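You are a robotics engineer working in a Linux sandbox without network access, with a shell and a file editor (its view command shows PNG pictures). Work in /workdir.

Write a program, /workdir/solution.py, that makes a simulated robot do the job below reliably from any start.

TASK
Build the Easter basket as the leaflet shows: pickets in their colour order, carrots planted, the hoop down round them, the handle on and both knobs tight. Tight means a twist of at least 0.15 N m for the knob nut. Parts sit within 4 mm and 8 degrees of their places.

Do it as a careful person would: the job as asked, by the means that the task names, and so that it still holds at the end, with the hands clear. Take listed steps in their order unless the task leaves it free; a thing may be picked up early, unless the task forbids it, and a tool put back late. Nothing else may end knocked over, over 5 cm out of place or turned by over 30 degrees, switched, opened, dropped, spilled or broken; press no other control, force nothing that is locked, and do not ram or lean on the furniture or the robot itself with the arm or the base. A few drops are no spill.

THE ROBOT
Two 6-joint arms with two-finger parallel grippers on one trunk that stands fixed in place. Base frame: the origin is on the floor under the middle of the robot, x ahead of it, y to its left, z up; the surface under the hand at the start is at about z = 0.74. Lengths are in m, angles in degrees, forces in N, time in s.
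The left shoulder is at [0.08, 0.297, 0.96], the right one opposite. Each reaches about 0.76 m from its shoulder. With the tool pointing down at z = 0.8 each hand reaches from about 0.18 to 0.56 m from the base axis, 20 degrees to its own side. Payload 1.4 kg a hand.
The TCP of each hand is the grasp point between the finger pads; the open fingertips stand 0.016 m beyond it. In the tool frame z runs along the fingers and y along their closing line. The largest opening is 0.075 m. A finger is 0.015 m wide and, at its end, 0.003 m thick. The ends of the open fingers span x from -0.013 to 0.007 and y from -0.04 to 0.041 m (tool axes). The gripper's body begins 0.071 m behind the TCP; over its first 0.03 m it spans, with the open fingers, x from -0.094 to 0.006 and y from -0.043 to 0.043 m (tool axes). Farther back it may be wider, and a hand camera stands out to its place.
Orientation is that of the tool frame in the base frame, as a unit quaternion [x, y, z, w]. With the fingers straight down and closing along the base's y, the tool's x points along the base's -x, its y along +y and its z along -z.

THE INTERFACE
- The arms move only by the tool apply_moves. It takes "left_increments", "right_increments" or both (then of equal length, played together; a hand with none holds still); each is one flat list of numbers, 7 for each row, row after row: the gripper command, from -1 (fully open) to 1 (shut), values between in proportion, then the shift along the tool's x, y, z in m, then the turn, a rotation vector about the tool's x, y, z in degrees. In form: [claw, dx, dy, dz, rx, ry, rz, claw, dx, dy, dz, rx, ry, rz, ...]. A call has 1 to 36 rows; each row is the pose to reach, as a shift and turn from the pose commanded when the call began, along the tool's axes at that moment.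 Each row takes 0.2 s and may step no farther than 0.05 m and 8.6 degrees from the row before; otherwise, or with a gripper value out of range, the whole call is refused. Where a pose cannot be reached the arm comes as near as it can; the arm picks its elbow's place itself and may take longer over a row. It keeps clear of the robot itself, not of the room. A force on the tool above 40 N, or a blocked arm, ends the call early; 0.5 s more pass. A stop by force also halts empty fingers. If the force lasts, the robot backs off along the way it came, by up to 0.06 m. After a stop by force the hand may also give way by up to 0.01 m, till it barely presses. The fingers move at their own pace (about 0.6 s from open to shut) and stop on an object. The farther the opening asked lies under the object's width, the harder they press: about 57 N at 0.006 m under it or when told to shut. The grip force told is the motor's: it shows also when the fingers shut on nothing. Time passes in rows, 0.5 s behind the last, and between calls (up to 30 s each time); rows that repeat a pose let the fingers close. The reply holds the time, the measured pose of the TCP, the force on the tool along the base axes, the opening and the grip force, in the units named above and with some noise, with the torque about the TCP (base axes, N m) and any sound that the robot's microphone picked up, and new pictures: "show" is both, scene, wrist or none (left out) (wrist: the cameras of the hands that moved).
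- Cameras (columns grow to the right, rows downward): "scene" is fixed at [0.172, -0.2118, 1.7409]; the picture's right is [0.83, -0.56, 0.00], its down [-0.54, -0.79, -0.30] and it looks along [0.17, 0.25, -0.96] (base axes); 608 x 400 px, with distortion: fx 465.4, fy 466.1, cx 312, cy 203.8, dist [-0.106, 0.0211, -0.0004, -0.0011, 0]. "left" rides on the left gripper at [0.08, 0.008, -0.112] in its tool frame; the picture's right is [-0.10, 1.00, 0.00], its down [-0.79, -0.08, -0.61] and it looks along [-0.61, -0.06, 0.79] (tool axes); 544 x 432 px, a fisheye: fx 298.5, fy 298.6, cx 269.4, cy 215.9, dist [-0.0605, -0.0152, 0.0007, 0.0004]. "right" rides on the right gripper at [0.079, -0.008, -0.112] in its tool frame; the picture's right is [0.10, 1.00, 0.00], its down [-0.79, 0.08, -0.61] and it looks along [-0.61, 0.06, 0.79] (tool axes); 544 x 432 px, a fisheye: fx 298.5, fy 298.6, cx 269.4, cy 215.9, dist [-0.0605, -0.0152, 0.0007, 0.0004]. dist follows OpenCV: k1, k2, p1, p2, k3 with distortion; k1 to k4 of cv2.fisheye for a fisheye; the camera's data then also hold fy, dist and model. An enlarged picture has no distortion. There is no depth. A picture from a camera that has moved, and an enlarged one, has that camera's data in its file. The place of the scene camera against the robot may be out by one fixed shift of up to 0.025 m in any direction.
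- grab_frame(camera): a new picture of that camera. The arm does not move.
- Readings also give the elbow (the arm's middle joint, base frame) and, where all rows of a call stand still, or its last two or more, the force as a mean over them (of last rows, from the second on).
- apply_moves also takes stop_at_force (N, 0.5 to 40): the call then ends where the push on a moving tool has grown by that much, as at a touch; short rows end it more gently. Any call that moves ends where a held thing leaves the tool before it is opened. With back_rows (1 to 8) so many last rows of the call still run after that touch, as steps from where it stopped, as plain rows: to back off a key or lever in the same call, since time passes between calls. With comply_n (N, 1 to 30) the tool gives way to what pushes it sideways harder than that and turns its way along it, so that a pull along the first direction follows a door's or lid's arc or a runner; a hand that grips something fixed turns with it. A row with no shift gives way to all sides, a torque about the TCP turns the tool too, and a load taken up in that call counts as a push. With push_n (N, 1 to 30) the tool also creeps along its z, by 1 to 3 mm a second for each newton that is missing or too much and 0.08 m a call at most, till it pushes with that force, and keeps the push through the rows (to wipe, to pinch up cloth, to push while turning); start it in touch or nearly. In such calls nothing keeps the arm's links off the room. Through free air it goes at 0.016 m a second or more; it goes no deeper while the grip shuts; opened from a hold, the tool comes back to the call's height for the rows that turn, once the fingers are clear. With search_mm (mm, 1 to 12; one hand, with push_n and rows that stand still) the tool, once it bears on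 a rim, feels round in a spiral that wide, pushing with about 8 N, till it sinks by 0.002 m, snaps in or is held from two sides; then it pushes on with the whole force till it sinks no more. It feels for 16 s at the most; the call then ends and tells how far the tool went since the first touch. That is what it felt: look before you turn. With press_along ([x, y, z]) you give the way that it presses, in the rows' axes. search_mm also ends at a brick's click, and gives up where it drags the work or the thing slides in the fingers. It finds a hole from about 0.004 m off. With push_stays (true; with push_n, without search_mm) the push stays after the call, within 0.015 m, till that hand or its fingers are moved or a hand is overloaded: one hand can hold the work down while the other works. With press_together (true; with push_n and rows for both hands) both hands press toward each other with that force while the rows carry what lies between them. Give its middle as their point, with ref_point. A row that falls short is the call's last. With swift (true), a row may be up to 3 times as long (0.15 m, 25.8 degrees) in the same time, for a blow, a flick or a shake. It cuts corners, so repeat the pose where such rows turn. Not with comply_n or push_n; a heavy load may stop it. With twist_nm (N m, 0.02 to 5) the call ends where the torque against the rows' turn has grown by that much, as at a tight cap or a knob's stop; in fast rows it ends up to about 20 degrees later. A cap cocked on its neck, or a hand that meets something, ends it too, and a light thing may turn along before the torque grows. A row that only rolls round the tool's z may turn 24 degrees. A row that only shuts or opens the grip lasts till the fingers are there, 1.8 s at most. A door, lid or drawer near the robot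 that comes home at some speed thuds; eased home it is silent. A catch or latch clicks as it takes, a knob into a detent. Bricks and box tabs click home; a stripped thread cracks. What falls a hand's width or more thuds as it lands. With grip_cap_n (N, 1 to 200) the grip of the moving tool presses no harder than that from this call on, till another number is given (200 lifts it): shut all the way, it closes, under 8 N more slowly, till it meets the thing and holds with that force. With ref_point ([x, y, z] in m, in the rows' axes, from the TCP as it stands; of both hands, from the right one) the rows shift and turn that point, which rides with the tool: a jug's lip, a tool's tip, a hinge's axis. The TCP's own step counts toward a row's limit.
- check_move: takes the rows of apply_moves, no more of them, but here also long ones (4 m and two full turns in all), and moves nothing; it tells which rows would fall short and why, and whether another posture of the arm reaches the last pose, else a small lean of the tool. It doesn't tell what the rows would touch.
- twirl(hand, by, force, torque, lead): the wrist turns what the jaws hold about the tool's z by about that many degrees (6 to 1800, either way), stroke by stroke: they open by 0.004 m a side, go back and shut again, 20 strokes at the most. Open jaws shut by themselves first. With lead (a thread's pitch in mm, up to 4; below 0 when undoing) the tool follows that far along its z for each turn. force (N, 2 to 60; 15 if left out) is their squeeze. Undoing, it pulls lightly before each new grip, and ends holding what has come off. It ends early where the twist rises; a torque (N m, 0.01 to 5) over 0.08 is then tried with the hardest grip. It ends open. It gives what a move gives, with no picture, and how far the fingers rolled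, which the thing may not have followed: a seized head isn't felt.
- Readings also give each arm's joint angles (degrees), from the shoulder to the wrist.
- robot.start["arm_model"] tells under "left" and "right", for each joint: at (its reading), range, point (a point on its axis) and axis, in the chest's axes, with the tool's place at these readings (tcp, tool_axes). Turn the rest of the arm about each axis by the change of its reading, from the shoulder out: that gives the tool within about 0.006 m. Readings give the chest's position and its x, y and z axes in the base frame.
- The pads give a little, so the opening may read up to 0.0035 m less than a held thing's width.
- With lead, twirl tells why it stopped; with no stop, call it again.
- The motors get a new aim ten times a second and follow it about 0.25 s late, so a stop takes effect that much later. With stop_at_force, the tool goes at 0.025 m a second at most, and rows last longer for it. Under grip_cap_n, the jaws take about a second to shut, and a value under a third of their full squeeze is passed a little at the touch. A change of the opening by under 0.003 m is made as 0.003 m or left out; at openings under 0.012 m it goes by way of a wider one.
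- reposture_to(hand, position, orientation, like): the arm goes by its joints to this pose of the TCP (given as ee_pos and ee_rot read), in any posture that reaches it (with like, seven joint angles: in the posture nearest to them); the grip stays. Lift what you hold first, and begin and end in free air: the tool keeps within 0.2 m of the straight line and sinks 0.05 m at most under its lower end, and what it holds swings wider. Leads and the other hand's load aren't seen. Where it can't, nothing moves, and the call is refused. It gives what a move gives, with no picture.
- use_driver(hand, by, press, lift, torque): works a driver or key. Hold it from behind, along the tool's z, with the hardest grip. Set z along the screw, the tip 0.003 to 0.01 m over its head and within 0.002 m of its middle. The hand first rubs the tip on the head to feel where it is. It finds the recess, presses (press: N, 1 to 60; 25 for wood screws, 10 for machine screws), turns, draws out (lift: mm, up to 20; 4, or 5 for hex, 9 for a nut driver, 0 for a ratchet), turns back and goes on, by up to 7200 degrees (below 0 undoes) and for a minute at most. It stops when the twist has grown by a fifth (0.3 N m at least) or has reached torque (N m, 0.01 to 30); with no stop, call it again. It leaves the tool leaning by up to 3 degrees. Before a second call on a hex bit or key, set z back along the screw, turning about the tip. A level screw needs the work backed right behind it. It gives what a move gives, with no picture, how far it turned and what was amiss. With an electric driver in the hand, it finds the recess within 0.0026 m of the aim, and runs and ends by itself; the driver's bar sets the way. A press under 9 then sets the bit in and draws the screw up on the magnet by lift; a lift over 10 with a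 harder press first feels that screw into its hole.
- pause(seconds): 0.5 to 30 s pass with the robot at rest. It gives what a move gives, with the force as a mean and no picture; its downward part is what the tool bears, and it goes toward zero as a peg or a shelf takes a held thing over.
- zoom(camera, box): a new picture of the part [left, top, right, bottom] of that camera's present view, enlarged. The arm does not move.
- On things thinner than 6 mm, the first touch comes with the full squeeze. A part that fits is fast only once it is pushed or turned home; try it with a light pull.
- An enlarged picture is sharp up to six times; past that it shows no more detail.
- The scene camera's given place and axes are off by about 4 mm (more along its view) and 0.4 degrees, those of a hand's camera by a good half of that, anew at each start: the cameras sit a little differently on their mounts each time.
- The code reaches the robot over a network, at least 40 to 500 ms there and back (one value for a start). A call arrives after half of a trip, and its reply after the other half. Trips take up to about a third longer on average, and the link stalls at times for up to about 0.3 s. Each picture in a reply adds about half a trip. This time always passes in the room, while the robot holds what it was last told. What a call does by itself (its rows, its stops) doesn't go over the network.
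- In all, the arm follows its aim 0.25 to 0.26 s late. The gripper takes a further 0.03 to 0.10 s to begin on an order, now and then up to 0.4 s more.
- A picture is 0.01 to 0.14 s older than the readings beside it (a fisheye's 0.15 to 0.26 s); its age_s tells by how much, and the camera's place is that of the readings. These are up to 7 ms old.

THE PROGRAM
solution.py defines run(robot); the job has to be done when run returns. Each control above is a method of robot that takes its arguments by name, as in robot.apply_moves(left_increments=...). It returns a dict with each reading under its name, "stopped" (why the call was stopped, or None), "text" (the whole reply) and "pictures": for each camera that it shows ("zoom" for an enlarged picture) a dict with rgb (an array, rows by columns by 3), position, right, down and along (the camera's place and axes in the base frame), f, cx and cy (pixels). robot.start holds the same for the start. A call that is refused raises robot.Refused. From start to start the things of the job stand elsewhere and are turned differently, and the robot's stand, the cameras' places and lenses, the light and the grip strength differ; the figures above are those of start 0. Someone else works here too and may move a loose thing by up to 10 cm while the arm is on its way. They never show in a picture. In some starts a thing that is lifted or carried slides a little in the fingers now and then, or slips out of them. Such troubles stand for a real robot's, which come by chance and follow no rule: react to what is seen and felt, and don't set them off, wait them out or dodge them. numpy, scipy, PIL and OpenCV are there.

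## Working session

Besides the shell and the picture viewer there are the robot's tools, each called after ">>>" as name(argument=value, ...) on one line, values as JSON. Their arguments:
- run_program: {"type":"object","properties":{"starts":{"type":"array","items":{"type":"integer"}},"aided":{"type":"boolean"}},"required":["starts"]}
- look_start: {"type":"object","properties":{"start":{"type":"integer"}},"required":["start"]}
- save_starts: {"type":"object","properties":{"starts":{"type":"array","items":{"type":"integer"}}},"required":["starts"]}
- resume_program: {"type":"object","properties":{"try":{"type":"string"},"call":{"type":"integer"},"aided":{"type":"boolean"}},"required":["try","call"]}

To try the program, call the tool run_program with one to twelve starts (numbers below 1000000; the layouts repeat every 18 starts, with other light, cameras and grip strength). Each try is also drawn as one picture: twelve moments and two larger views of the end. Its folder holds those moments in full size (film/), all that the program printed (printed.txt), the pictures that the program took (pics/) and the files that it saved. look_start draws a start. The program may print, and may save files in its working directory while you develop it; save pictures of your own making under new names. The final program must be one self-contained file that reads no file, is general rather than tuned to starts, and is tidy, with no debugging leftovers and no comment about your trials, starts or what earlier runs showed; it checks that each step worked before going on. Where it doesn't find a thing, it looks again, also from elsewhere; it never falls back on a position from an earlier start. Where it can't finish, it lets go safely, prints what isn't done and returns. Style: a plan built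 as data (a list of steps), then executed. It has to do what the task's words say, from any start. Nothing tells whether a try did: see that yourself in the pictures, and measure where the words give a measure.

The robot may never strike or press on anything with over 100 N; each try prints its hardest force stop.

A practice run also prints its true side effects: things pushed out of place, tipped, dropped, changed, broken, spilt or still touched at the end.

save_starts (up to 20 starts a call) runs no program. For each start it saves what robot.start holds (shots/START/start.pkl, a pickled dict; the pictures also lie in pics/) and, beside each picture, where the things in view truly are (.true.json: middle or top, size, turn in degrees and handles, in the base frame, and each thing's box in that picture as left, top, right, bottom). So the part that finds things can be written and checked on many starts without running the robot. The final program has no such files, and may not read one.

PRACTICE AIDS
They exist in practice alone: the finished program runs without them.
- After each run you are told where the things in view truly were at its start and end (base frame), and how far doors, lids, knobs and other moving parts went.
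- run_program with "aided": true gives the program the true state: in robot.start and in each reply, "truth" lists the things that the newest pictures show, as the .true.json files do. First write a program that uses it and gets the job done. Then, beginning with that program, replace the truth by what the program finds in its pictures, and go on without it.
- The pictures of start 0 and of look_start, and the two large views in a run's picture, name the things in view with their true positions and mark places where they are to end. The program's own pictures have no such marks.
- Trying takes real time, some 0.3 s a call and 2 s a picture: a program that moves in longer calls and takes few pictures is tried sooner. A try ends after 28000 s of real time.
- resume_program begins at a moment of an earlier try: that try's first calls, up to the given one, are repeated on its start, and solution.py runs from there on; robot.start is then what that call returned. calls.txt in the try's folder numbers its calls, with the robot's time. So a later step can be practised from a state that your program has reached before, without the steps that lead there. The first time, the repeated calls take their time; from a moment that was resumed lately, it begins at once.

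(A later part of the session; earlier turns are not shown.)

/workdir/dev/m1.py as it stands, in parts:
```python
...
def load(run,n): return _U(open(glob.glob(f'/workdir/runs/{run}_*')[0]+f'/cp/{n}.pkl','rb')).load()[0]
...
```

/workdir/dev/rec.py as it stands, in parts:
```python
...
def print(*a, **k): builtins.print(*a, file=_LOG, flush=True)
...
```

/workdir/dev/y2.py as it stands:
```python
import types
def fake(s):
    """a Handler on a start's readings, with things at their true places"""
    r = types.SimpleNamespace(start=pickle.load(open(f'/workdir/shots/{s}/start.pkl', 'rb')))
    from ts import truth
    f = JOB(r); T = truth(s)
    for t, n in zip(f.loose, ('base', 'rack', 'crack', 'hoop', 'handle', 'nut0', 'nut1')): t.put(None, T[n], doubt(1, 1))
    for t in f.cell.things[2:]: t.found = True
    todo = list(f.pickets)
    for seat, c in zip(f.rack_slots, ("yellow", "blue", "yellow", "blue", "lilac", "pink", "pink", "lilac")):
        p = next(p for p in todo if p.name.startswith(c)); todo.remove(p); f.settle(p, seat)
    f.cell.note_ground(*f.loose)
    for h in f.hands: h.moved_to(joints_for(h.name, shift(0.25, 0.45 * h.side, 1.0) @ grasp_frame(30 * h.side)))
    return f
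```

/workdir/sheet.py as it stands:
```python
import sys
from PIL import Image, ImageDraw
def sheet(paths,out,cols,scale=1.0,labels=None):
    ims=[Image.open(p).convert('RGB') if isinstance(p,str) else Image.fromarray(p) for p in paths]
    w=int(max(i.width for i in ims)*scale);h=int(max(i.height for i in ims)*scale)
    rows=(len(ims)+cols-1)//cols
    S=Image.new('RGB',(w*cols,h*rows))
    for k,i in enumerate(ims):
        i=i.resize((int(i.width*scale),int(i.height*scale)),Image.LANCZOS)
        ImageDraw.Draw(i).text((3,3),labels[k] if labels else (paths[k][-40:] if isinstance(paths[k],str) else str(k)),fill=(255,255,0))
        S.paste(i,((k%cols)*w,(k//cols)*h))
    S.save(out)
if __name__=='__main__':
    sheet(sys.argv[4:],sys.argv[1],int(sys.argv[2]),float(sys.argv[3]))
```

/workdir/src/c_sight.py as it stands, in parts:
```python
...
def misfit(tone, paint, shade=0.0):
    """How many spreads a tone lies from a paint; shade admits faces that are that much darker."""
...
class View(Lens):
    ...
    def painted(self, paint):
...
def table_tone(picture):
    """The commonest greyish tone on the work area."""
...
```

```bash
cd /workdir && grep -n "handle\|Trying\|travel" runs/046_start109/log.txt | head -70 | cut -c1-130; ls runs/046_start109/ov | head -30 | tr '\n' ' '
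```

```text
1:[1] t3 r travel [ 0.25 -0.45  1.  ] err [-1.   1.1 -0.9  0.4 -0.  -0.5] F [ 2.5 -1.7  1. ] M [ 0.03 -0.02  0.02] w 75.0 0.0
18:   [2] see s handle share 0.40/0.82 n 241 moved [-3.7  3.2 -4.7  0.2  0.4  2. ]
19:   [2] see s handle share 0.42/0.81 n 237 moved [ 9.7  2.5  9.2 -0.1  1.8 -1.5]
20:   [2] see s handle share 0.45/0.66 n 270 moved [-1.1  7.2 -8.9 16.   1.6  1.3]
21:   [2] see s handle share 0.41/0.69 n 270 moved [-1.4  5.3 -3.4 15.4  0.   1.2]
26:   [3] see s handle share 0.42/0.65 n 270 moved [ 1.3  5.5 -0.9 15.9 -0.1  1.2]
27:   [3] see s handle share 0.42/0.78 n 264 moved [-6.3  0.4 -2.4 16.9 -0.3  1.2]
28:   [3] see s handle share 0.45/0.66 n 270 moved [ -1.6  11.1 -11.2  15.    2.5   4.9]
29:   [3] see s handle share 0.43/0.61 n 270 moved [ 1.5  8.9 -0.8 15.9  0.9  4.7]
39:   [4] see s handle share 0.41/0.69 n 270 moved [-0.9  5.8 -3.8 15.3  0.1  1.2]
40:   [4] see s handle share 0.38/0.71 n 264 moved [-6.9  3.3 -1.  13.2 -0.3  1.1]
41:   [4] see s handle share 0.43/0.64 n 270 moved [-5.2  8.   0.1 15.9  0.2  4.5]
42:   [4] see s handle share 0.46/0.66 n 270 moved [ 1.6  9.3 -7.5 15.4  1.9  4.7]
43:[5] t11 r travel [ 0.3  -0.23  0.97] err [-1.6 -0.7 -2.3  0.   0.6  0.5] F [-2.6 -1.6 -0.8] M [0.01 0.05 0.03] w 75.0 0.1
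50:   [6] see r handle share 0.28/0.33 n 226 moved [-4.6  9.6 27.7 -5.5 -0.1  4.2]
51:   [6] see r handle share 0.32/0.32 n 147 moved [-3.2 -6.  -7.7 -0.2  2.8 -8.3]
52:[7] t15 r travel [ 0.3  -0.04  0.97] err [ 2.1 -0.1  1.   0.1 -0.3  0. ] F [-3.8 -3.6 -0.9] M [ 0.   -0.05  0.  ] w 75.0 0.0
60:   [8] see r handle share 0.33/0.42 n 72 moved [-1.1  2.8 24.2 -0.7  0.6 13. ]
61:   [8] see r handle share 0.20/0.25 n 184 moved [ 8.8 -9.4 22.9  0.7 -1.3  0.9]
62:   [8] see r handle share 0.22/0.22 n 95 moved [ -6.8 -19.6   0.5  -0.5  -0.5  17.9]
63:   [8] see r handle share 0.19/0.29 n 111 moved [-15.   -6.7   8.3   2.5  -8.5   3.1]
64:[9] t18 r travel [ 0.42 -0.12  0.97] err [ 0.3  1.5 -0.6 -0.3  0.2 -0.2] F [3.1 2.5 1.2] M [ 0.03  0.09 -0.03] w 75.0 0.1
69:   [10] see r handle share 0.24/0.61 n 223 moved [  4.4 -12.6  18.6   2.4   0.1   1.7]
70:   [10] see r handle share 0.30/0.45 n 233 moved [ -0.    9.8 -10.8   6.4   0.5   4.3]
71:   [10] see r handle share 0.39/0.46 n 138 moved [-2.7  3.3 -6.  -0.5  1.3  3.5]
72:   [10] see r handle share 0.37/0.88 n 111 moved [ 1.8 -7.9  7.6 -2.4 -0.3  7.5]
73:[11] t23 r travel [ 0.25 -0.45  1.  ] err [ 2.   0.8 -0.   0.4 -0.4 -0.3] F [ 1.5 -0.4 -0.3] M [-0.06 -0.06 -0.05] w 75.0 0.1
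74:[12] t26 l travel [0.3  0.23 0.97] err [ 1.5  0.3 -0.   0.3 -0.5  0.1] F [ 0.5 -0.6  1.7] M [ 0.04  0.03 -0.03] w 75.0 0.1
82:   [13] see l handle share 0.46/0.60 n 198 moved [ 7.5 -5.4 11.2 -1.4  2.   0.1]
83:   [13] see l handle share 0.32/0.49 n 96 moved [-0.2 10.9 -9.7 -5.   5.8  7.3]
84:   [13] see l handle share 0.24/0.37 n 116 moved [-1.3  4.4 -9.6  1.   6.8  5.1]
85:   [13] see l handle share 0.26/0.28 n 245 moved [  5.3   8.7 -16.2  -2.5   3.1  -1.7]
86:[14] t29 l travel [0.3  0.04 0.97] err [ 2.8  0.5 -1.9 -0.1  0.2 -0.1] F [ 1.1 -0.1 -1.6] M [ 0.02  0.   -0.01] w 75.0 0.1
93:   [15] see l handle share 0.21/0.25 n 239 moved [ 5.6 -5.1 -5.2 -3.4  3.4 10.9]
94:   [15] see l handle share 0.19/0.23 n 250 moved [  9.6  -3.7 -18.2  -2.3   4.   11.4]
95:   [15] see l handle share 0.27/0.40 n 18 moved [-0.6  3.3  1.7  0.2  0.7 -9.7]
96:   [15] see l handle share 0.17/0.23 n 73 moved [ 5.7  2.7 16.1 -0.   1.4 -2.1]
97:[16] t32 l travel [0.42 0.12 0.97] err [ 0.  -1.   0.3 -0.2  0.4 -0.1] F [-0.5  0.2 -1.8] M [-0.01  0.   -0.03] w 75.0 0.1
104:   [17] see l handle share 0.37/0.63 n 177 moved [-3.7 -1.7 -9.4 -2.5 -2.9 -3.9]
105:   [17] see l handle share 0.47/0.56 n 103 moved [0.6 3.5 4.6 4.  1.  1. ]
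106:   [17] see l handle share 0.31/0.33 n 108 moved [ 4.9 -6.   7.5  3.6  3.8 -0.8]
107:   [17] see l handle share 0.28/0.31 n 89 moved [ 4.5 -7.4 -3.8  0.2  8.   1.2]
108:[18] t37 l travel [0.25 0.45 1.  ] err [ 0.   0.7  1.6 -0.2 -0.3  0.3] F [2.6 1.4 0.1] M [ 0.06 -0.03 -0.02] w 75.0 0.0
109:[19] t42 l travel [0.36 0.3  0.97] err [ 1.4  0.3 -1.1 -0.3  0.1 -0.1] F [ 1.  -0.3  1.4] M [0.02 0.04 0.06] w 75.0 0.0
115:   [20] see l handle share 0.31/0.79 n 92 moved [ -4.3   6.6 -12.1   2.7  -0.8  -6.7]
116:   [20] see l handle share 0.35/0.35 n 69 moved [-1.9 10.9 -6.1 -1.5  0.3 16.3]
117:   [20] see l handle share 0.25/0.49 n 70 moved [-1.5 -6.5 -5.8  0.9 -0.3  6.8]
118:   [20] see l handle share 0.41/0.68 n 162 moved [-5.5  4.8 -4.  15.4 -7.3 -4.8]
119:[21] t48 l travel [ 0.34 -0.02  0.97] err [ 0.3  1.1  0.1 -0.  -0.1 -0.5] F [-3.6  4.3 -1.8] M [-0.06  0.   -0.02] w 75.0 0.0
125:   [22] see l handle share 0.28/0.48 n 216 moved [-5.3 -1.3  8.8  6.1 -4.5 -1.9]
126:   [22] see l handle share 0.42/0.91 n 186 moved [ 3.   3.7 -2.2  2.3  2.7 -0.3]
127:   [22] see l handle share 0.42/0.89 n 186 moved [ -4.2   1.6 -21.1   2.2   0.4   2.9]
128:   [22] see l handle share 0.37/0.93 n 174 moved [ 7.5  4.3  4.7  2.5  9.1 -0.2]
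129:[23] t55 l travel [0.45 0.2  0.97] err [-0.1 -1.9  0.2 -0.4 -0.   0.3] F [ 3.  -1.   1.8] M [0.02 0.02 0.03] w 75.0 0.0
137:   [24] see l handle share 0.48/0.74 n 98 moved [ 1.7  2.5 -9.1  1.2 -2.3 -1.1]
138:   [24] see l handle share 0.38/0.78 n 125 moved [ 4.6 -6.4  0.   3.   0.6 -6.3]
139:   [24] see l handle share 0.58/0.63 n 60 moved [  7.7  -4.   -1.1  -6.7  -8.2 -11.9]
140:   [24] see l handle share 0.49/0.63 n 125 moved [-6.  -7.9 17.   9.6 -7.1  6.1]
141:[25] t59 l travel [0.27 0.12 0.97] err [ 1.7 -0.9  1.5  0.1 -0.4 -0.3] F [ 2.2 -1.6  0.7] M [-0.02  0.01 -0.04] w 75.0 0.0
148:   [26] see l handle share 0.31/0.60 n 111 moved [ 3.3  5.7 16.9 -8.2 -2.8  6.8]
149:   [26] see l handle share 0.33/0.79 n 137 moved [ 2.7  4.  13.7  1.3 -2.   6.6]
150:   [26] see l handle share 0.29/0.56 n 114 moved [ 7.5  0.1 23.9 -9.8  0.5 -1.9]
151:   [26] see l handle share 0.32/0.38 n 176 moved [ 4.  -1.9 -5.6  6.8 -2.   1.2]
152:[27] t65 l travel [0.25 0.45 1.  ] err [-1.2 -2.4 -2.9 -0.1  0.8  0.2] F [ 1.4 -0.5 -0.8] M [ 0.04 -0.06 -0.02] w 75.0 0.2
153:[28] t70 r travel [ 0.36 -0.3   0.97] err [-1.2 -1.2 -0.3 -0.4  0.3  0.4] F [-0.9 -1.   0.2] M [-0.06  0.08 -0.02] w 75.0 0.0
162:   [29] see r handle share 0.69/0.69 n 218 moved [ 0.9 -3.2  2.1  1.3  1.4  2.1]
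163:   [29] see r handle share 0.18/0.23 n 224 moved [-11.2  -2.5  26.1  -1.6   2.    1. ]
164:   [29] see r handle share 0.35/0.41 n 180 moved [-4.2  3.2 59.4 -1.4  4.7  0.9]
165:   [29] see r handle share 0.22/0.66 n 109 moved [  2.7   1.7   8.7  -0.7   2.2 -21.9]
166:[30] t76 r travel [0.34 0.02 0.97] err [-0.6 -0.6  1.8 -0.1  0.1 -0.1] F [-2.4 -2.8 -2.2] M [ 0.05 -0.03  0.05] w 75.0 0.0
002.jpg 003.jpg 004.jpg 006.jpg 008.jpg 010.jpg 013.jpg 015.jpg 017.jpg 020.jpg 022.jpg 024.jpg 026.jpg 029.jpg 031.jpg 033.jpg 035.jpg 037.jpg 038.jpg 039.jpg 041.jpg 043.jpg 045.jpg 048.jpg 050.jpg 052.jpg 055.jpg 057.jpg 059.jpg 061.jpg 
```

```bash
cd /workdir && cat src/c_sight.py
```

```text
# ---------------------------------------------------------------- pictures

# A paint is a stretch in (log red/green, log blue/green) against the table's, its spread, and a range of log brightness.
PAINTS = {
    "wood": ((0.21, -0.28), (0.30, -0.42), 0.04, (-0.6, 1.1)),
    "brass": ((0.16, -0.35), (0.28, -0.80), 0.07, (-0.9, 1.2)),
    "rack": ((0.22, -0.06), (0.40, -0.30), 0.04, (-1.4, 0.2)),
    "carrot": ((0.44, -0.16), (0.72, -0.70), 0.06, (-1.2, 0.9)),
    "green": ((-0.35, -0.40), (-0.62, -0.55), 0.13, (-1.4, 0.8)),
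    "blue": ((-0.32, 0.26), (-0.48, 0.42), 0.09, (-0.9, 1.0)),
    "yellow": ((0.14, -0.75), (0.26, -1.35), 0.08, (-0.9, 1.0)),
    "pink": ((0.40, 0.22), (0.53, 0.12), 0.065, (-0.9, 1.0)),
    "lilac": ((0.20, 0.42), (0.29, 0.31), 0.06, (-0.9, 1.0)),
    "white": ((0.01, 0.01), (0.09, -0.08), 0.035, (-0.2, 2.0)),
    "finger": ((0.0, 0.06), (0.12, -0.08), 0.07, (-2.5, -0.3)),
}
DIRECTIONS = 12


def tones(rgb):
    light = np.log(rgb + 6.0)
    return np.stack([light[..., 0] - light[..., 1], light[..., 2] - light[..., 1], light.mean(-1)], -1)


def misfit(tone, paint, shade=0.0):
    """How many spreads a tone lies from a paint; shade admits faces that are that much darker."""
    (u, v), (u1, v1), spread, (dark, bright) = PAINTS[paint]
    x, y, light = tone[..., 0] - u, tone[..., 1] - v, tone[..., 2]
    part = np.clip((x * (u1 - u) + y * (v1 - v)) / ((u1 - u) ** 2 + (v1 - v) ** 2), 0, 1)
    light = np.maximum(dark - shade - light, 0) + np.maximum(light - bright, 0)
    return np.sqrt(((x - part * (u1 - u)) ** 2 + (y - part * (v1 - v)) ** 2) / spread ** 2 + (light / 0.1) ** 2)


def sampled(image, pixels):
    flat = pixels.astype(np.float32).reshape(-1, pixels.shape[-2], 2)
    out = cv2.remap(image, flat, None, cv2.INTER_LINEAR, borderMode=cv2.BORDER_REPLICATE)
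    return out.reshape(pixels.shape[:-1] + image.shape[2:])


class Lens:
    def __init__(self, picture):
        self.focal = np.array([picture["f"], picture.get("fy", picture["f"])], float)
        self.centre = np.array([picture["cx"], picture["cy"]], float)
        self.model, self.dist = picture.get("model"), picture.get("dist")
        self.size = np.array(picture["rgb"].shape[1::-1])
        u, _, v = np.linalg.svd(np.array([picture["right"], picture["down"], picture["along"]]).T)
        self.told = pose(u @ v, picture["position"])

    def project(self, points):
        x, y, z, k = points[..., 0], points[..., 1], points[..., 2], self.dist
        if self.model == "fisheye":
            r = np.hypot(x, y) + 1e-12
            angle = np.minimum(np.arctan2(r, z), 1.3)
            a2 = angle * angle
            scale = angle * (1 + a2 * (k[0] + a2 * (k[1] + a2 * (k[2] + a2 * k[3])))) / r
            u, v = x * scale, y * scale
        else:
            u, v = x / np.maximum(z, 1e-3), y / np.maximum(z, 1e-3)
            if self.model:
                r2 = np.minimum(u * u + v * v, 2.0)
                scale = 1 + r2 * (k[0] + r2 * (k[1] + r2 * k[4]))
                u, v = (u * scale + 2 * k[2] * u * v + k[3] * (r2 + 2 * u * u),
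                        v * scale + k[2] * (r2 + 2 * v * v) + 2 * k[3] * u * v)
        return np.stack([u, v], -1) * self.focal + self.centre

    def shows(self, points, border=3):
        pixels = self.project(points)
        inside = ((pixels > border) & (pixels < self.size - 1 - border)).all(-1)
        return inside & (points[..., 2] > 0.53 * np.linalg.norm(points, axis=-1))


class View(Lens):
    def __init__(self, camera, picture, balance):
        super().__init__(picture)
        self.camera, self.balance = camera, balance
        self.rgb = cv2.GaussianBlur(picture["rgb"].astype(np.float32), (0, 0), 0.7)
        self.tone = (tones(self.rgb) - balance).astype(np.float32)
        self._painted, self._borders = {}, {}

    def painted(self, paint):
        if paint not in self._painted:
            mask = 1 / (1 + (misfit(self.tone, paint) / 2.2) ** 6)
            if paint == "white":
                light = cv2.GaussianBlur(self.tone[..., 2], (0, 0), 1.0)
                size = int(self.focal[0] * (0.06 if self.camera == "scene" else 0.3))
                around = cv2.morphologyEx(light, cv2.MORPH_OPEN, np.ones((size, size), np.uint8))
                mask = mask * np.clip((light - np.maximum(around, -0.15) - 0.14) / 0.16, 0, 1)
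            self._painted[paint] = mask.astype(np.float32)
        return self._painted[paint]

    def borders(self, paint, reach):
        """For each direction, how near a pixel is to a border of that paint facing that way (half size)."""
        if (paint, reach) not in self._borders:
            smooth = cv2.GaussianBlur(self.painted(paint), (0, 0), 1.0)
            dx, dy = (cv2.Sobel(smooth, cv2.CV_32F, *d, scale=-1 / 8) for d in ((1, 0), (0, 1)))
            strength = np.hypot(dx, dy) + 1e-6
            disc = cv2.getStructuringElement(cv2.MORPH_ELLIPSE, (reach // 2 * 2 + 1,) * 2)
            maps = []
            for a in np.arange(DIRECTIONS) * 2 * np.pi / DIRECTIONS:
                facing = np.clip(((dx * float(np.cos(a)) + dy * float(np.sin(a))) / strength - 0.75) * 6, 0, 1)
                edge = cv2.dilate(np.minimum(strength * 7, 1) * facing, np.ones((2, 2), np.uint8))[::2, ::2]
                edge = cv2.GaussianBlur(cv2.dilate(edge, disc), (0, 0), 0.3 + reach / 4)
                maps.append(np.pad(edge, 1))
            self._borders[paint, reach] = np.array(maps)
        return self._borders[paint, reach]


def table_tone(picture):
    """The commonest greyish tone on the work area."""
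    lens = Lens(picture)
    grid = np.stack(np.meshgrid(np.arange(0.25, 0.6, 0.012), np.arange(-0.3, 0.25, 0.012), [TABLE]), -1)
    points = carry(inverse(lens.told), grid.reshape(-1, 3))
    image = cv2.GaussianBlur(picture["rgb"].astype(np.float32), (0, 0), 1.0)
    found = tones(sampled(image, lens.project(points[lens.shows(points)])))
    found = found[(found[:, 2] > np.log(62)) & (abs(found[:, :2] - (0, -0.04)) < 0.17).all(1)]
    if len(found) < 30:
        return np.array([0.0, -0.04, 4.65])
    near = np.linalg.norm((found[:, None] - found) / (0.03, 0.03, 0.15), axis=-1) < 1
    return found[near[near.sum(1).argmax()]].mean(0)


# ---------------------------------------------------------------- fitting shapes to pictures

class Outline:
    """The samples of a shape's outline that a view should show, with the shape at `place` in its axes.

    `others` may hide it: each is a shape, its pose, and whether that is given in the first shape's axes.
    """

    def __init__(self, view, shape, place, others, limit, margin=1.5 * MM):
        index, outward = shape.outline(inverse(place)[:3, 3])
        points = carry(place, shape.point[index])
        keep, behind = view.shows(points), np.full((2, len(index)), np.inf)
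        self.whole = len(index)
        for k, (other, at, rides) in enumerate([(shape, place, False), *others]):
            rows = np.flatnonzero(keep)
            keep[rows], depths = self._sights(shape, index[rows], points[rows], other, place @ at if rides else at, margin if k else None)
            behind[:, rows] = np.minimum(behind[:, rows], depths)
        keep &= shape.rim[index] | (behind[0] <= behind[1])
        self.count = int(keep.sum())
        chosen = np.flatnonzero(keep)
        if self.count > limit:
            chosen = chosen[np.sort(np.random.default_rng(0).permutation(self.count)[:limit])]
        index, outward = index[chosen], outward[chosen]
        self.point, self.paint, self.rim = shape.point[index], shape.paint[index], shape.rim[index]
        self.owner, self.face = shape.owner[index], shape.face[index]
        self.pixel = view.project(carry(place, self.point))
        along = unit(view.project(carry(place, self.point + 0.1 * MM * shape.tangent[index])) - self.pixel)
        normal = along[:, ::-1] * (1, -1)
        out = view.project(carry(place, self.point + 0.1 * MM * outward)) - self.pixel
        self.normal = normal * np.sign((normal * out).sum(1))[:, None]
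        self.scale = np.linalg.norm(out, axis=1) / (0.1 * MM)
        moved = [view.project(carry(nudged(place, step), self.point)) - self.pixel for step in np.eye(6) * 1e-5]
        self.slope = (np.stack(moved, -1) * self.normal[..., None]).sum(1) / 1e-5
        self.swell = ((view.project(carry(place, self.point * shape.swelling)) - self.pixel) * self.normal).sum(1)

    @staticmethod
    def _sights(shape, index, points, other, at, margin):
        """Which samples the other shape leaves in sight, and how far behind each it shows another paint, and the same."""
        back = inverse(at)
        eye, rays = back[:3, 3], points @ back[:3, :3].T
        length = np.linalg.norm(rays, axis=1)
        free, depths = np.ones(len(index), bool), np.full((2, len(index)), np.inf)
        for k, solid in enumerate(other.solids):
            to = solid.middle - eye
            near = np.flatnonzero(to @ to - (rays @ to / length) ** 2 < (solid.radius + 6 * MM) ** 2)
            if margin is None:
                near = near[shape.owner[index[near]] != k]
            if len(near):
                enter, leave = solid.crossing(eye, rays[near], 0.3 * MM if margin is None else margin)
                free[near[(enter < leave) & (enter < 1 - (1 * MM + 2 * (margin or 0)) / length[near]) & (enter > 0)]] = False
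                same = (shape.paint[index[near]] == solid.paint).astype(int)
                met = (enter < leave) & (np.where(same, leave, enter) > 1)
                depths[same, near] = np.minimum(depths[same, near], np.where(met, enter, np.inf))
        return free, depths

    def doubt(self, spread):
        return np.sqrt(np.maximum((self.slope @ spread * self.slope).sum(1), 1e-9))

    def candidates(self, view, reach):
        """Along each sample's normal: where colour steps lie (pixels), and how well each suits its paint."""
        steps = np.arange(-reach - 3, reach + 4)
        lines = self.pixel[:, None] + self.normal[:, None] * steps[:, None]
        side = (self.normal[:, ::-1] * (1, -1))[:, None]
        colour = np.mean([sampled(view.rgb, lines + k * side) for k in (-1.5, 0, 1.5)], axis=0)
        change = colour[:, 2:] - colour[:, :-2]
        change = np.sqrt(((change - 0.5 * change.mean(-1, keepdims=True)) ** 2).sum(-1))
        before, here, after = change[:, 1:-3], change[:, 2:-2], change[:, 3:-1]
        offset = steps[3:-3] + 0.5 * (before - after) / np.minimum(before - 2 * here + after, -1e-6)
        tone = tones(colour) - view.balance
        inner, outer = tone[:, :-6], tone[:, 6:]
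        contrast = np.linalg.norm((inner - outer) * (1.5, 1.5, 1), axis=-1)
        score = ((here >= before) & (here > after)) * np.clip((contrast - 0.05) / 0.15, 0, 1)
        score = score * np.clip(here / (change.max(1, keepdims=True) * 0.25 + 2.5), 0, 1)
        self.blind = np.zeros(len(score), bool)
        for paint in set(self.paint):
            rows = self.paint == paint
            sides = np.array([inner[rows, reach], outer[rows, reach]])
            self.blind[rows] = ((misfit(sides, paint) < 2.5) & ((sides[..., 2] > 0.1) | (paint != "white"))).all(0)
            better = misfit(outer[rows], paint) - misfit(inner[rows], paint)
            brighter = (inner[rows, :, 2] - outer[rows, :, 2]) * (5 * self.rim[rows, None] - 2 * (paint == "finger"))
            suits = np.clip(0.5 + np.clip(better / 2, -1, 1.5) + np.clip(brighter, -0.5, 0.7), 0.03, 1)
            score[rows] *= suits / (1 + (misfit(inner[rows], paint, 0.6) / 3.5) ** 4)
        return np.where(score > 0, offset, 0), score


class Fit:
    """A shape's pose in a camera's axes, and what the picture alone tells of a further nudge."""

    def __init__(self, place, information=None, pull=None, share=0.0, fair=0.0, count=0, seen=0.0):
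        self.place, self.information, self.pull = place, information, pull
        self.share, self.fair, self.count, self.seen = share, fair, count, seen

    def surprise(self, expected, spread, looser):
        """How much less the picture disagrees with the expected pose once that is doubted more (chi squared)."""
        pull = self.pull - self.information @ gap(self.place, expected)
        tight, loose = (pull @ c @ np.linalg.solve(self.information @ c + np.eye(6), pull) for c in (spread, spread + looser))
        return loose - tight


def search(view, shape, guess, spread, others, rng):
    """Coarse poses of a shape whose place is too unsure for its edges to be followed."""
    outline = Outline(view, shape, guess, others, 120)
    if outline.count < 8:
        return [guess]
    doubt = np.percentile(outline.doubt(spread), 75)
    if doubt < 3:
        return [guess]
    values, axes = np.linalg.eigh(spread)
    root = axes * np.sqrt(np.maximum(values, 0))
    bins = np.round(np.arctan2(outline.normal[:, 1], outline.normal[:, 0]) / (2 * np.pi) * DIRECTIONS)
    bins = bins.astype(int) % DIRECTIONS
    draws, width = rng.normal(size=(1500, 6)) * 1.2, 0.35
    for reach in [r for r in (16, 8, 4) if r < doubt * 0.7] + [2, 2]:
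        steps = draws @ root.T
        points = Rotation.from_rotvec(steps[:, 3:]).as_matrix() @ outline.point.T + steps[:, :3, None]
        cell = np.rint(view.project(carry(guess, points.transpose(0, 2, 1))) / 2).astype(int) + 1
        score = -0.004 * (draws ** 2).sum(1)
        for paint in set(outline.paint):
            maps, rows = view.borders(paint, reach), outline.paint == paint
            u, v = (np.clip(cell[:, rows, k], 0, maps.shape[2 - k] - 1) for k in (0, 1))
            score += maps[bins[rows], v, u].sum(1) / len(bins)
        best = draws[np.argsort(-score)[:25]]
        width = min(width, 0.7 * reach / doubt)
        noise = rng.normal(size=(700, 6)) * width * rng.choice((0.5, 1, 2.5), (700, 1))
        draws = np.vstack([best, best[rng.integers(0, 25, 700)] + noise])
    starts = [best[0]]
    for draw in best[1:]:
        if len(starts) < 2 and np.abs(outline.slope @ root @ (draw - starts[0])).mean() > 4:
            starts.append(draw)
    return [nudged(guess, root @ draw) for draw in starts]


def follow(view, shape, start, guess, spread, others):
    """Pull the shape's outline onto the picture's edges; the seventh unknown is its girth."""
    place, prior, girth = start, block_diag(np.linalg.inv(spread + np.eye(6) * 1e-12), 1), 0.0
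    for reach, widths in ((12, (5, 4, 3, 2.5)), (7, (2.5, 2, 1.5)), (4, (1.5, 1.2, 1, 1))):
        outline = Outline(view, shape, place, others, 450)
        if outline.count < 8:
            return Fit(place, count=outline.count)
        offset, score = outline.candidates(view, reach)
        variance = (0.5 ** 2 + (0.12 * MM * outline.scale) ** 2) * max(1, len(score) / 60)
        home, step, slope = np.r_[gap(place, guess), 0], np.r_[np.zeros(6), girth], np.c_[outline.slope, outline.swell]
        for width in widths:
            width = np.hypot(width, 0.12 * MM * outline.scale)[:, None]
            like = score * np.exp(-0.5 * ((offset - (slope @ step)[:, None]) / width) ** 2)
            weight = like / (like.sum(1, keepdims=True) + 0.15) / variance[:, None]
            information = slope.T * weight.sum(1) @ slope
            pull = slope.T @ (weight * offset).sum(1)
            step = np.linalg.solve(information + prior, pull + prior @ home)
        place, girth = nudged(place, step[:6]), step[6]
    shared = information[:6, 6] / (information[6, 6] + 1)
    pull, information = pull[:6] - shared * pull[6], information[:6, :6] - np.outer(shared, information[6, :6])
    found, worth = np.minimum(like.max(1) * 1.5, 1), np.where((outline.paint == "white") & ~outline.rim, 0.3, 1)
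    fit = Fit(place, information, pull - information @ step[:6], found @ worth / worth.sum(),
              found @ worth / (np.maximum(found, ~outline.blind) @ worth + 1e-6), outline.count, outline.count / outline.whole)
    fit.outline, fit.like = outline, like
    return fit


def track(view, shape, guess, spread, others=()):
    starts = search(view, shape, guess, spread, others, np.random.default_rng(1))
    return max((follow(view, shape, s, guess, spread, others) for s in starts), key=lambda fit: fit.share)


# ---------------------------------------------------------------- searching the table

GRID = 4 * MM
AREA = np.stack(np.meshgrid(np.arange(0.12, 0.78, GRID), np.arange(-0.52, 0.46, GRID), indexing="ij"), -1)


def cell_of(points):
    """The indices into AREA of these points."""
    index = np.rint((points[..., :2] - AREA[0, 0]) / GRID).astype(int)
    return tuple(np.clip(index[..., k], 0, AREA.shape[k] - 1) for k in (0, 1))


def stencil(kind, rest):
    """Points on a resting thing's paint and points just round it, with the weight of each."""
    rng, skin = np.random.default_rng(0), kind.shape.skin
    on = carry(rest, skin[np.min([s.distance(skin) for s in kind.shape.solids if s.paint == kind.paint], 0) < 0.1 * MM])
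    round_it = rng.uniform(on.min(0) - 12 * MM, on.max(0) + 12 * MM, (1500, 3))
    round_it[:, 2] = np.median(on[:, 2])
    apart = cKDTree(on[:, :2]).query(round_it[:, :2])[0]
    on, round_it = rng.permutation(on)[:70], round_it[(apart > 7 * MM) & (apart < 12 * MM)][:50]
    return np.vstack([on, round_it]), np.r_[np.full(len(on), 1 / len(on)), np.full(len(round_it), -1 / len(round_it))]


def likely_poses(view, camera, kind, rests, allowed, count=4):
    """Where in the allowed part of AREA the paint in a view best suits a thing that lies in one of these ways."""
    mask, back, margin = cv2.GaussianBlur(view.painted(kind.paint), (0, 0), 1.2), inverse(camera), 32

    @functools.lru_cache(maxsize=None)
    def layer(level):
        points = carry(back, np.dstack([AREA, np.full(allowed.shape, TABLE + level * GRID)]))
        return np.pad(sampled(mask, view.project(points)) * view.shows(points), margin)

    best, poses, which = np.zeros(allowed.shape, np.float32), [], np.zeros(allowed.shape, int)
    for rest in rests:
        points, weights = stencil(kind, rest)
        period = 360 / len(kind.variants) if abs(rest[2, 2]) > 0.999 else 360
        for yaw in np.arange(0, period, 6 * MM / np.linalg.norm(points[:, :2], axis=1).max() / DEG):
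            score = np.zeros_like(best)
            for (i, j, level), weight in zip(np.rint(carry(about("z", yaw), points) / GRID).astype(int), weights):
                score += float(weight) * layer(level)[margin + i:, margin + j:][:best.shape[0], :best.shape[1]]
            which[score > best], best = len(poses), np.maximum(best, score)
            poses.append(about("z", yaw) @ rest)
    best, found = best * allowed, []
    while len(found) < count and best.max() > 0.3:
        peak = np.unravel_index(best.argmax(), best.shape)
        found.append(shift(*AREA[peak], TABLE) @ poses[which[peak]])
        best[np.linalg.norm(AREA - AREA[peak], axis=-1) < 20 * MM] = 0
    return found
```

```bash
cd /workdir && python3 sheet.py v/a.png 3 0.6 runs/046_start109/ov/002.jpg runs/046_start109/ov/006.jpg runs/046_start109/ov/008.jpg runs/046_start109/ov/013.jpg runs/046_start109/ov/015.jpg runs/046_start109/ov/029.jpg; grep -n "handle share" runs/046_start109/log.txt | awk '$6>"0.7"' | head -5
```

```text
18:   [2] see s handle share 0.40/0.82 n 241 moved [-3.7  3.2 -4.7  0.2  0.4  2. ]
19:   [2] see s handle share 0.42/0.81 n 237 moved [ 9.7  2.5  9.2 -0.1  1.8 -1.5]
20:   [2] see s handle share 0.45/0.66 n 270 moved [-1.1  7.2 -8.9 16.   1.6  1.3]
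21:   [2] see s handle share 0.41/0.69 n 270 moved [-1.4  5.3 -3.4 15.4  0.   1.2]
26:   [3] see s handle share 0.42/0.65 n 270 moved [ 1.3  5.5 -0.9 15.9 -0.1  1.2]
```

View /workdir/v/a.png

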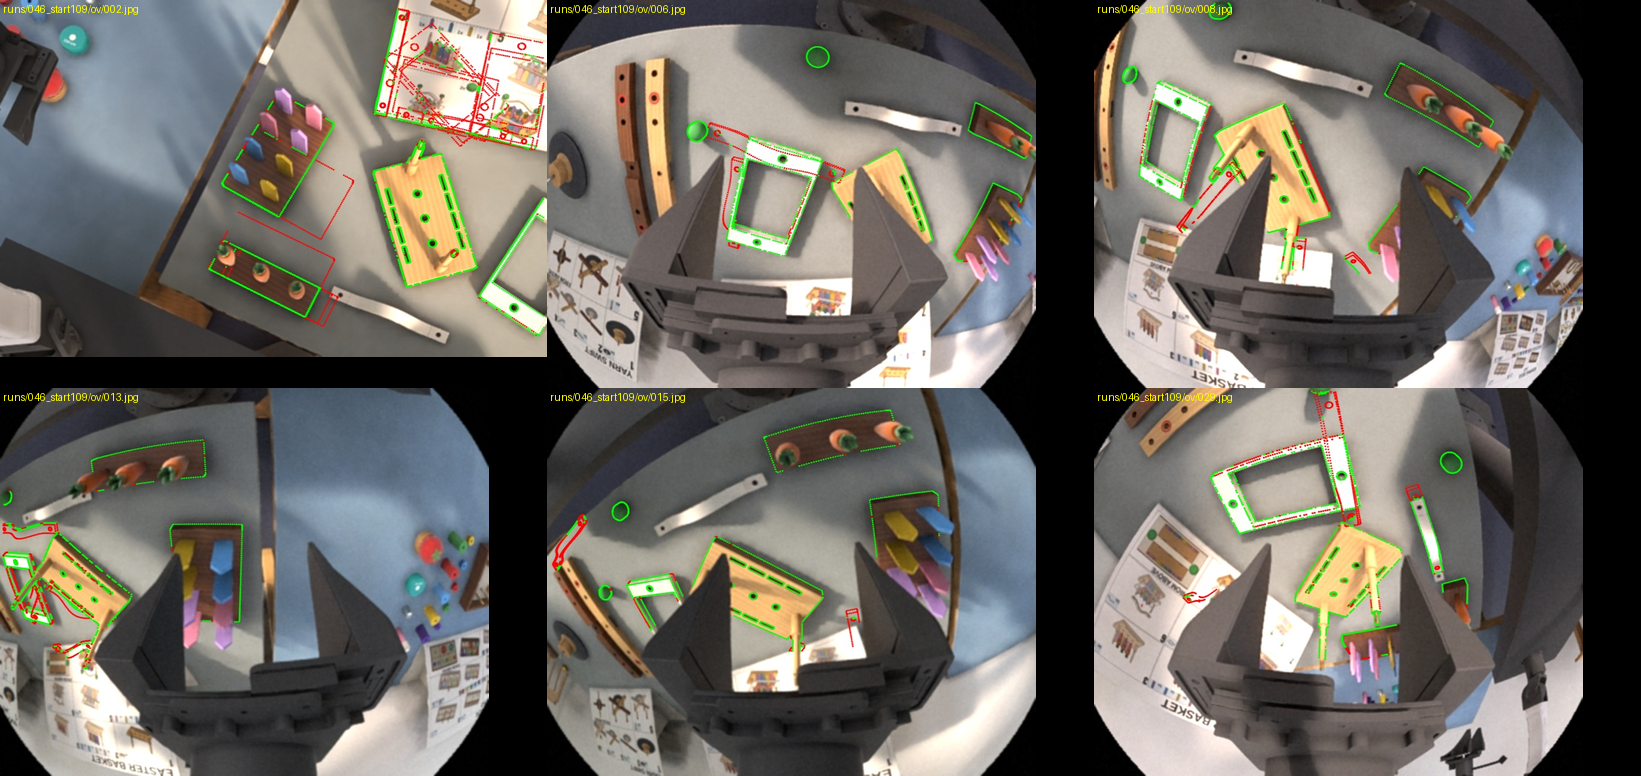

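```bash
cd /workdir && cat dev/dv.py; ls runs | tr '\n' ' '; du -sh runs; df -h . | tail -1; cat > dev/w1.py <<'EOF'
from dv import *
f=open('runs/046_start109/rec.pkl','rb'); R=[pickle.load(f) for _ in range(31)]
st=R[0][2]; bal={n:table_tone(p) for n,p in st['pictures'].items()}; print(bal)
ims=[]
for n,cam in ((2,'scene'),(6,'right'),(8,'right'),(15,'left')):
    p=list(R[n][2]['pictures'].values())[0]; v=View(cam,p,bal[cam])
    m1=1/(1+(misfit(v.tone,'white')/2.2)**6); m=v.painted('white')
    im=np.vstack([cv2.resize(x,(500,400)) for x in (p['rgb'],np.dstack([m1*255]*3).astype(np.uint8),np.dstack([m*255]*3).astype(np.uint8))])
    ims.append(im)
cv2.imwrite('v/a.png',np.hstack(ims)[...,::-1])
EOF
python3 dev/w1.py
```

```text
import glob,pickle,json,sys,time
for f in sorted(glob.glob('/workdir/src/[a-y]_*.py')): exec(compile(open(f).read(),f,'exec'),globals())
from PIL import Image
sys.path.insert(0,"/workdir"); from sheet import sheet
np.set_printoptions(precision=4,suppress=True,linewidth=170)
def xload(run): return [l for l in pickle.load(open(run+'/log.pkl','rb')) if l[0]=='pic']
def rd(r,h): return pose(Rotation.from_quat(r[h+'_ee_rot']).as_matrix(),r[h+'_ee_pos'])
def cam_spread(place,dp,da):
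    """covariance of object nudges from a camera error dp (m), da (deg) about a point 0.13 ahead"""
    J=np.array([gap(place,shift(0,0,.13)@nudged(np.eye(4),e*1e-5)@shift(0,0,-.13)@place)/1e-5 for e in np.eye(6)]).T
    return J@np.diag([dp]*3+[da*DEG]*3)**2@J.T
def draw(view,items,k=2,gain=1.25):
    im=cv2.resize(np.clip(view.rgb*gain,0,255).astype(np.uint8),None,fx=k,fy=k,interpolation=cv2.INTER_CUBIC)
    for sh,place,oth,col in items:
        o=Outline(view,sh,place,oth,5000)
        for p in o.pixel: cv2.circle(im,tuple((((p+.5)*k-.5)*16).round().astype(int).tolist()),10,col,-1,cv2.LINE_AA,4)
    return im
def recs(run):
    out=[];f=open(f'/workdir/runs/{run}/rec.pkl','rb')
    while True:
        try: out.append(pickle.load(f))
        except EOFError: return out
def jac(h,q):
    L=links(h,q);ax=[2,1,1,1,0,2];p=L[-1][:3,3]
    return np.array([np.r_[np.cross(L[j][:3,ax[j]],p-L[j][:3,3]),L[j][:3,ax[j]]] for j in range(6)]).T
def history(run,h):
    R=recs(run);aim=told_pose(R[0][2],h);out=[]
    for n,(m,kw,r) in enumerate(R):
        path=[]
        if m=='apply_moves' and h+'_increments' in kw:
            rows=np.array(kw[h+'_increments']).reshape(-1,7)
            path=[joints_for(h,nudged(aim,np.r_[w[1:4],w[4:]*DEG])) for w in rows]
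            aim=nudged(aim,np.r_[rows[-1,1:4],rows[-1,4:]*DEG])
        if h+'_ee_pos' in r and h+'_force' in r:
            q=joints_for(h,told_pose(r,h));tau=jac(h,q).T@np.r_[r[h+'_force'],r[h+'_moment']]
            out.append(dict(n=n,q=q,c=joints_for(h,aim),tau=tau,path=path,t=r['clock'],r=r,m=m,kw=kw))
    return out
import resource; resource.setrlimit(resource.RLIMIT_AS,(3<<30,3<<30))
002_start0 003_start0 004_start0 005_start0 006_start0 006_start7 007_start0 007_start7 008_start5 009_start5 010_start5 011_start23 011_start5 012_start19 012_start20 012_start21 012_start22 012_start24 012_start26 012_start27 012_start28 012_start30 012_start31 012_start34 012_start36 013_start0 014_start0 014_start1 015_start5 016_start5 017_start5 018_start5 019_start5 020_start5 021_start5 022_start5 023_start5 024_start5 025_start5 026_start5 027_start5 028_start5 029_start5 030_start5 031_start5 032_start5 033_start5 034_start5 035_start5 036_start0 036_start11 036_start2 036_start3 036_start4 036_start8 037_start0 038_start0 039_start0 040_start0 041_start54 041_start57 041_start63 041_start67 042_start54 043_start54 044_start54 045_start54 046_start109 046_start110 046_start111 046_start112 046_start117 046_start121 5.4G	runs
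/dev/vda        252G  8.0G   74G  10% /
{'scene': array([ 0.0646, -0.1041,  4.947 ], dtype=float32), 'right': array([ 0.0525, -0.0591,  4.9778], dtype=float32), 'left': array([ 0.0204, -0.0738,  4.852 ], dtype=float32)}
```

View /workdir/v/a.png

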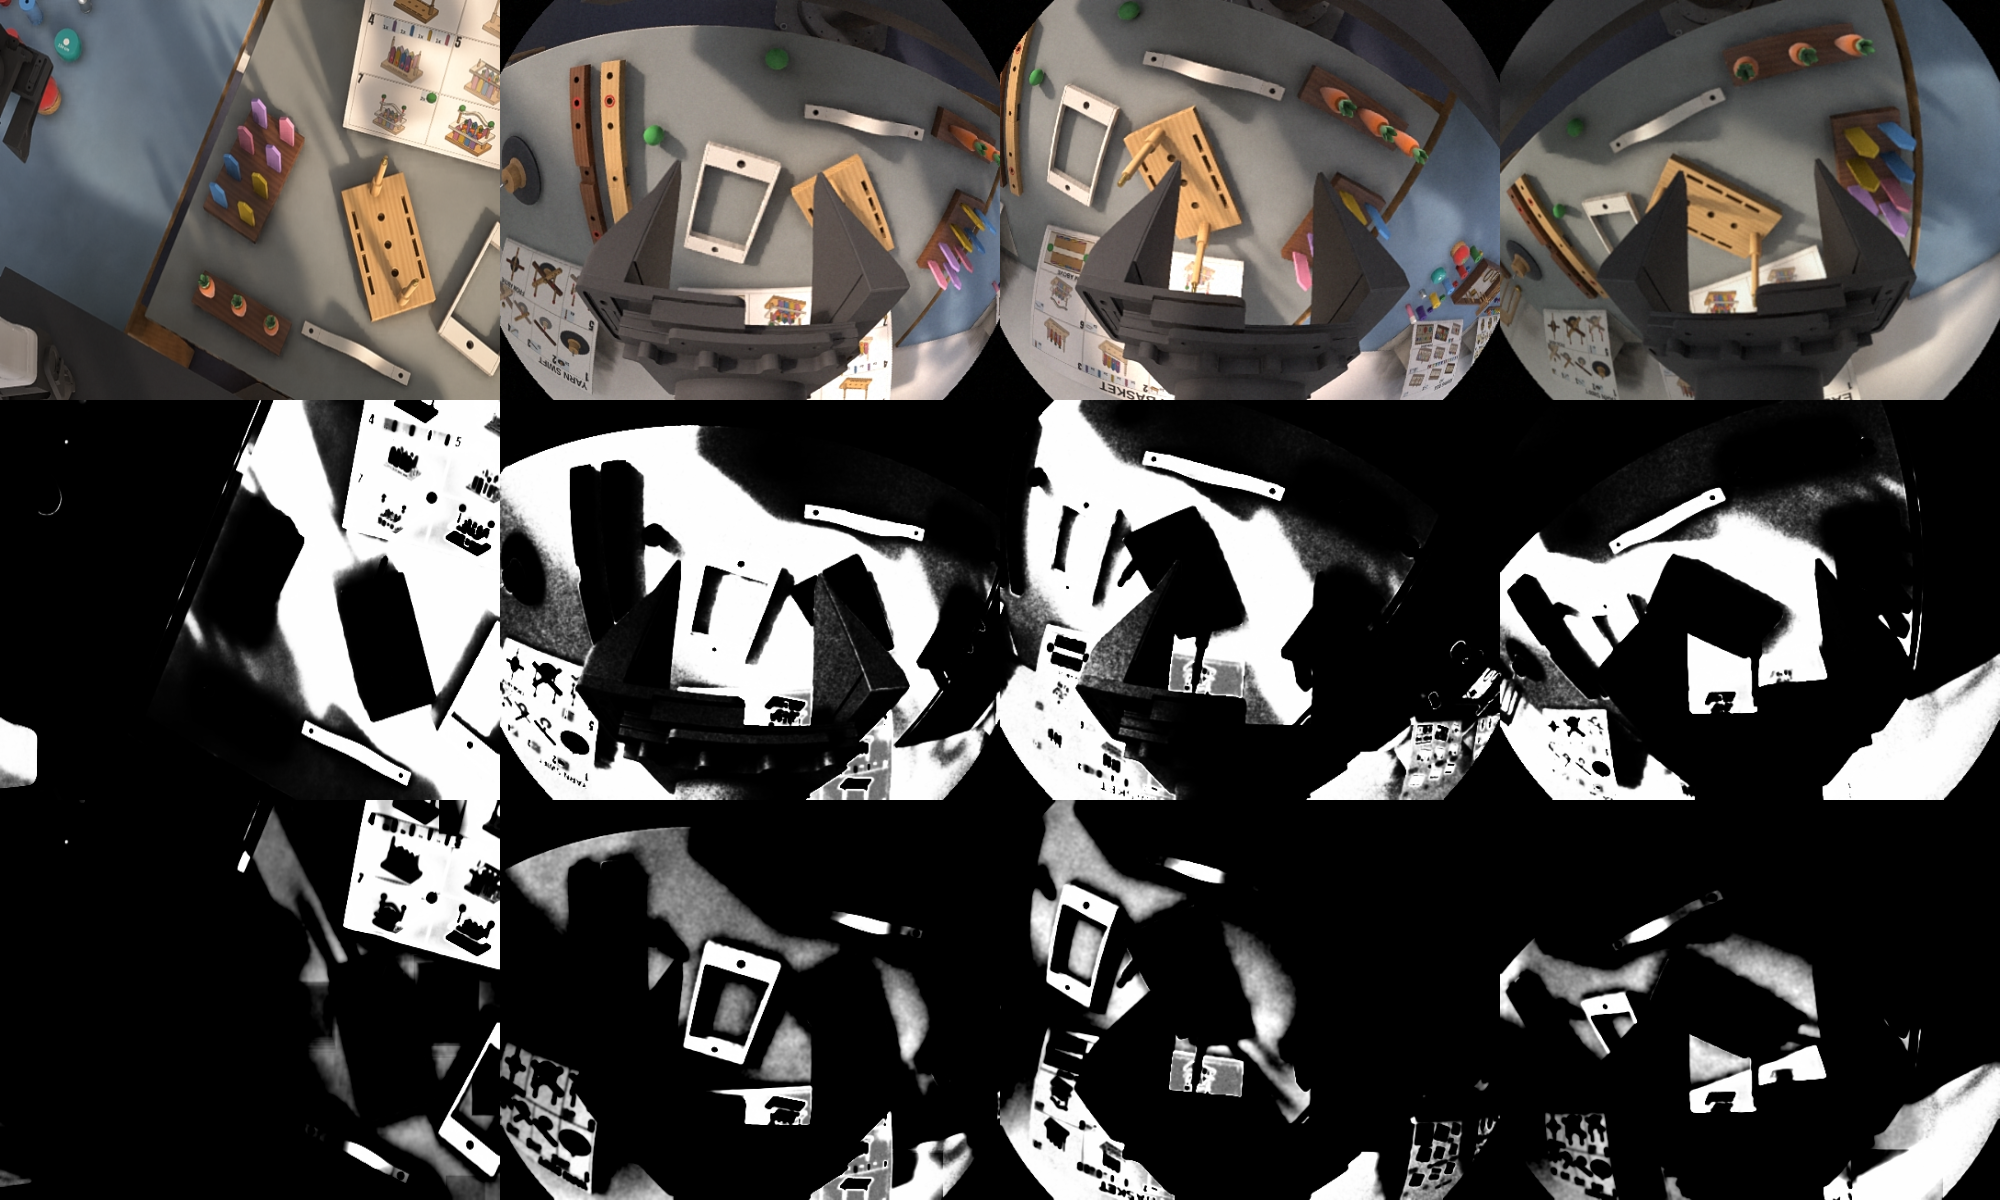

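>>> save_starts(starts=[200,201,202,203,204,205,206,207,208,209,210,211,212,213,214,215,216,217,218,219])

```text
shots/200: start.pkl, pics/000_scene.true.json, pics/000_right.true.json, pics/000_left.true.json
shots/201: start.pkl, pics/000_scene.true.json, pics/000_right.true.json, pics/000_left.true.json
shots/202: start.pkl, pics/000_scene.true.json, pics/000_right.true.json, pics/000_left.true.json
shots/203: start.pkl, pics/000_scene.true.json, pics/000_right.true.json, pics/000_left.true.json
shots/204: start.pkl, pics/000_scene.true.json, pics/000_right.true.json, pics/000_left.true.json
shots/205: start.pkl, pics/000_scene.true.json, pics/000_right.true.json, pics/000_left.true.json
shots/206: start.pkl, pics/000_scene.true.json, pics/000_right.true.json, pics/000_left.true.json
shots/207: start.pkl, pics/000_scene.true.json, pics/000_right.true.json, pics/000_left.true.json
shots/208: start.pkl, pics/000_scene.true.json, pics/000_right.true.json, pics/000_left.true.json
shots/209: start.pkl, pics/000_scene.true.json, pics/000_right.true.json, pics/000_left.true.json
shots/210: start.pkl, pics/000_scene.true.json, pics/000_right.true.json, pics/000_left.true.json
shots/211: start.pkl, pics/000_scene.true.json, pics/000_right.true.json, pics/000_left.true.json
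shots/212: start.pkl, pics/000_scene.true.json, pics/000_right.true.json, pics/000_left.true.json
shots/213: start.pkl, pics/000_scene.true.json, pics/000_right.true.json, pics/000_left.true.json
shots/214: start.pkl, pics/000_scene.true.json, pics/000_right.true.json, pics/000_left.true.json
shots/215: start.pkl, pics/000_scene.true.json, pics/000_right.true.json, pics/000_left.true.json
shots/216: start.pkl, pics/000_scene.true.json, pics/000_right.true.json, pics/000_left.true.json
shots/217: start.pkl, pics/000_scene.true.json, pics/000_right.true.json, pics/000_left.true.json
shots/218: start.pkl, pics/000_scene.true.json, pics/000_right.true.json, pics/000_left.true.json
shots/219: start.pkl, pics/000_scene.true.json, pics/000_right.true.json, pics/000_left.true.json
```

```bash
cd /workdir && cat dev/t6.py; cat dev/replay.py; for r in runs/012* runs/036* runs/041* runs/046*; do echo -n "$(basename $r):$(test -f $r/rec.pkl && du -m $r/rec.pkl | cut -f1) "; done
```

```text
from dv import *
exec(open('dev/y2.py').read()); JOB=lambda r:Builder(r,PLAN)
for s in map(int,sys.argv[1:]):
    f=fake(s); t=time.time(); out=[]
    for k,(step,goals) in enumerate(zip(PLAN,f.seats)):
        st=Seat(None,f.station(k)) if k<6 else Seat(None,f.base.at)
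        if np.abs(st.miss(f.base)).max()>0.1:
            c,m=f.moves_for(f.base,st); out.append('[B %s%.1f %.2f %.2f %.0f]'%(m[0][1].name[0],c,*st.at[:2,3],yaw_of(st.at)))
        f.base.at=st.at
        while todo:=f.todo(k):
            c,g,th=f.next_part(todo); c,m=f.moves_for(th,g)
            out.append(''.join(x[1].name[0].upper() if x[2].rough else x[1].name[0] for x in m[::2])+'%.0f'%c); f.settle(th,g); f.fitted[g]=th
        out.append('|')
    print(s,' '.join(out),'%.0fs'%(time.time()-t),flush=True)
"""replay.py NNN_startS until [hook.py] [solution]: run a solution (default: the run's own) on the recorded replies of that run (in /tmp/rp)"""
import sys,glob,pickle,os,shutil
d=f'/workdir/runs/{sys.argv[1]}'; f=open(d+'/rec.pkl','rb'); until=int(sys.argv[2]); hook=open(sys.argv[3]).read() if len(sys.argv)>3 and sys.argv[3]!='-' else ''
src=open(sys.argv[4] if len(sys.argv)>4 else d+'/solution.py').read()
w='/tmp/rp/'+os.path.basename(d); shutil.rmtree(w,ignore_errors=True); os.makedirs(w); os.chdir(w)
import types; m=types.ModuleType('sol'); sys.modules['sol']=m; G=m.__dict__; exec(compile(src,'solution.py','exec'),G)
class R:
    class Refused(Exception): pass
    start=pickle.load(f)[2]; n=0
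    def __getattr__(s,name):
        def call(**kw):
            s.n+=1
            try: m,k,r=pickle.load(f)
            except EOFError: raise G['Enough']
            if m!=name or s.n>until: print('ended at',s.n,name,m); raise G['Enough']
            return r
        return call
G['checkpoint']=lambda job:None; G['RUN']=sys.argv[1]
exec(hook,G)
G['run'](R())
if 'finish' in G: G['finish']()
012_start19:18 012_start20:16 012_start21:18 012_start22:18 012_start24:18 012_start26:3 012_start27:18 012_start28:3 012_start30:3 012_start31:18 012_start34:18 012_start36:18 036_start0:137 036_start11:103 036_start2:73 036_start3:84 036_start4:74 036_start8:37 041_start54:93 041_start57:196 041_start63:47 041_start67:97 046_start109:209 046_start110:177 046_start111:193 046_start112:122 046_start117:70 046_start121:102 
```

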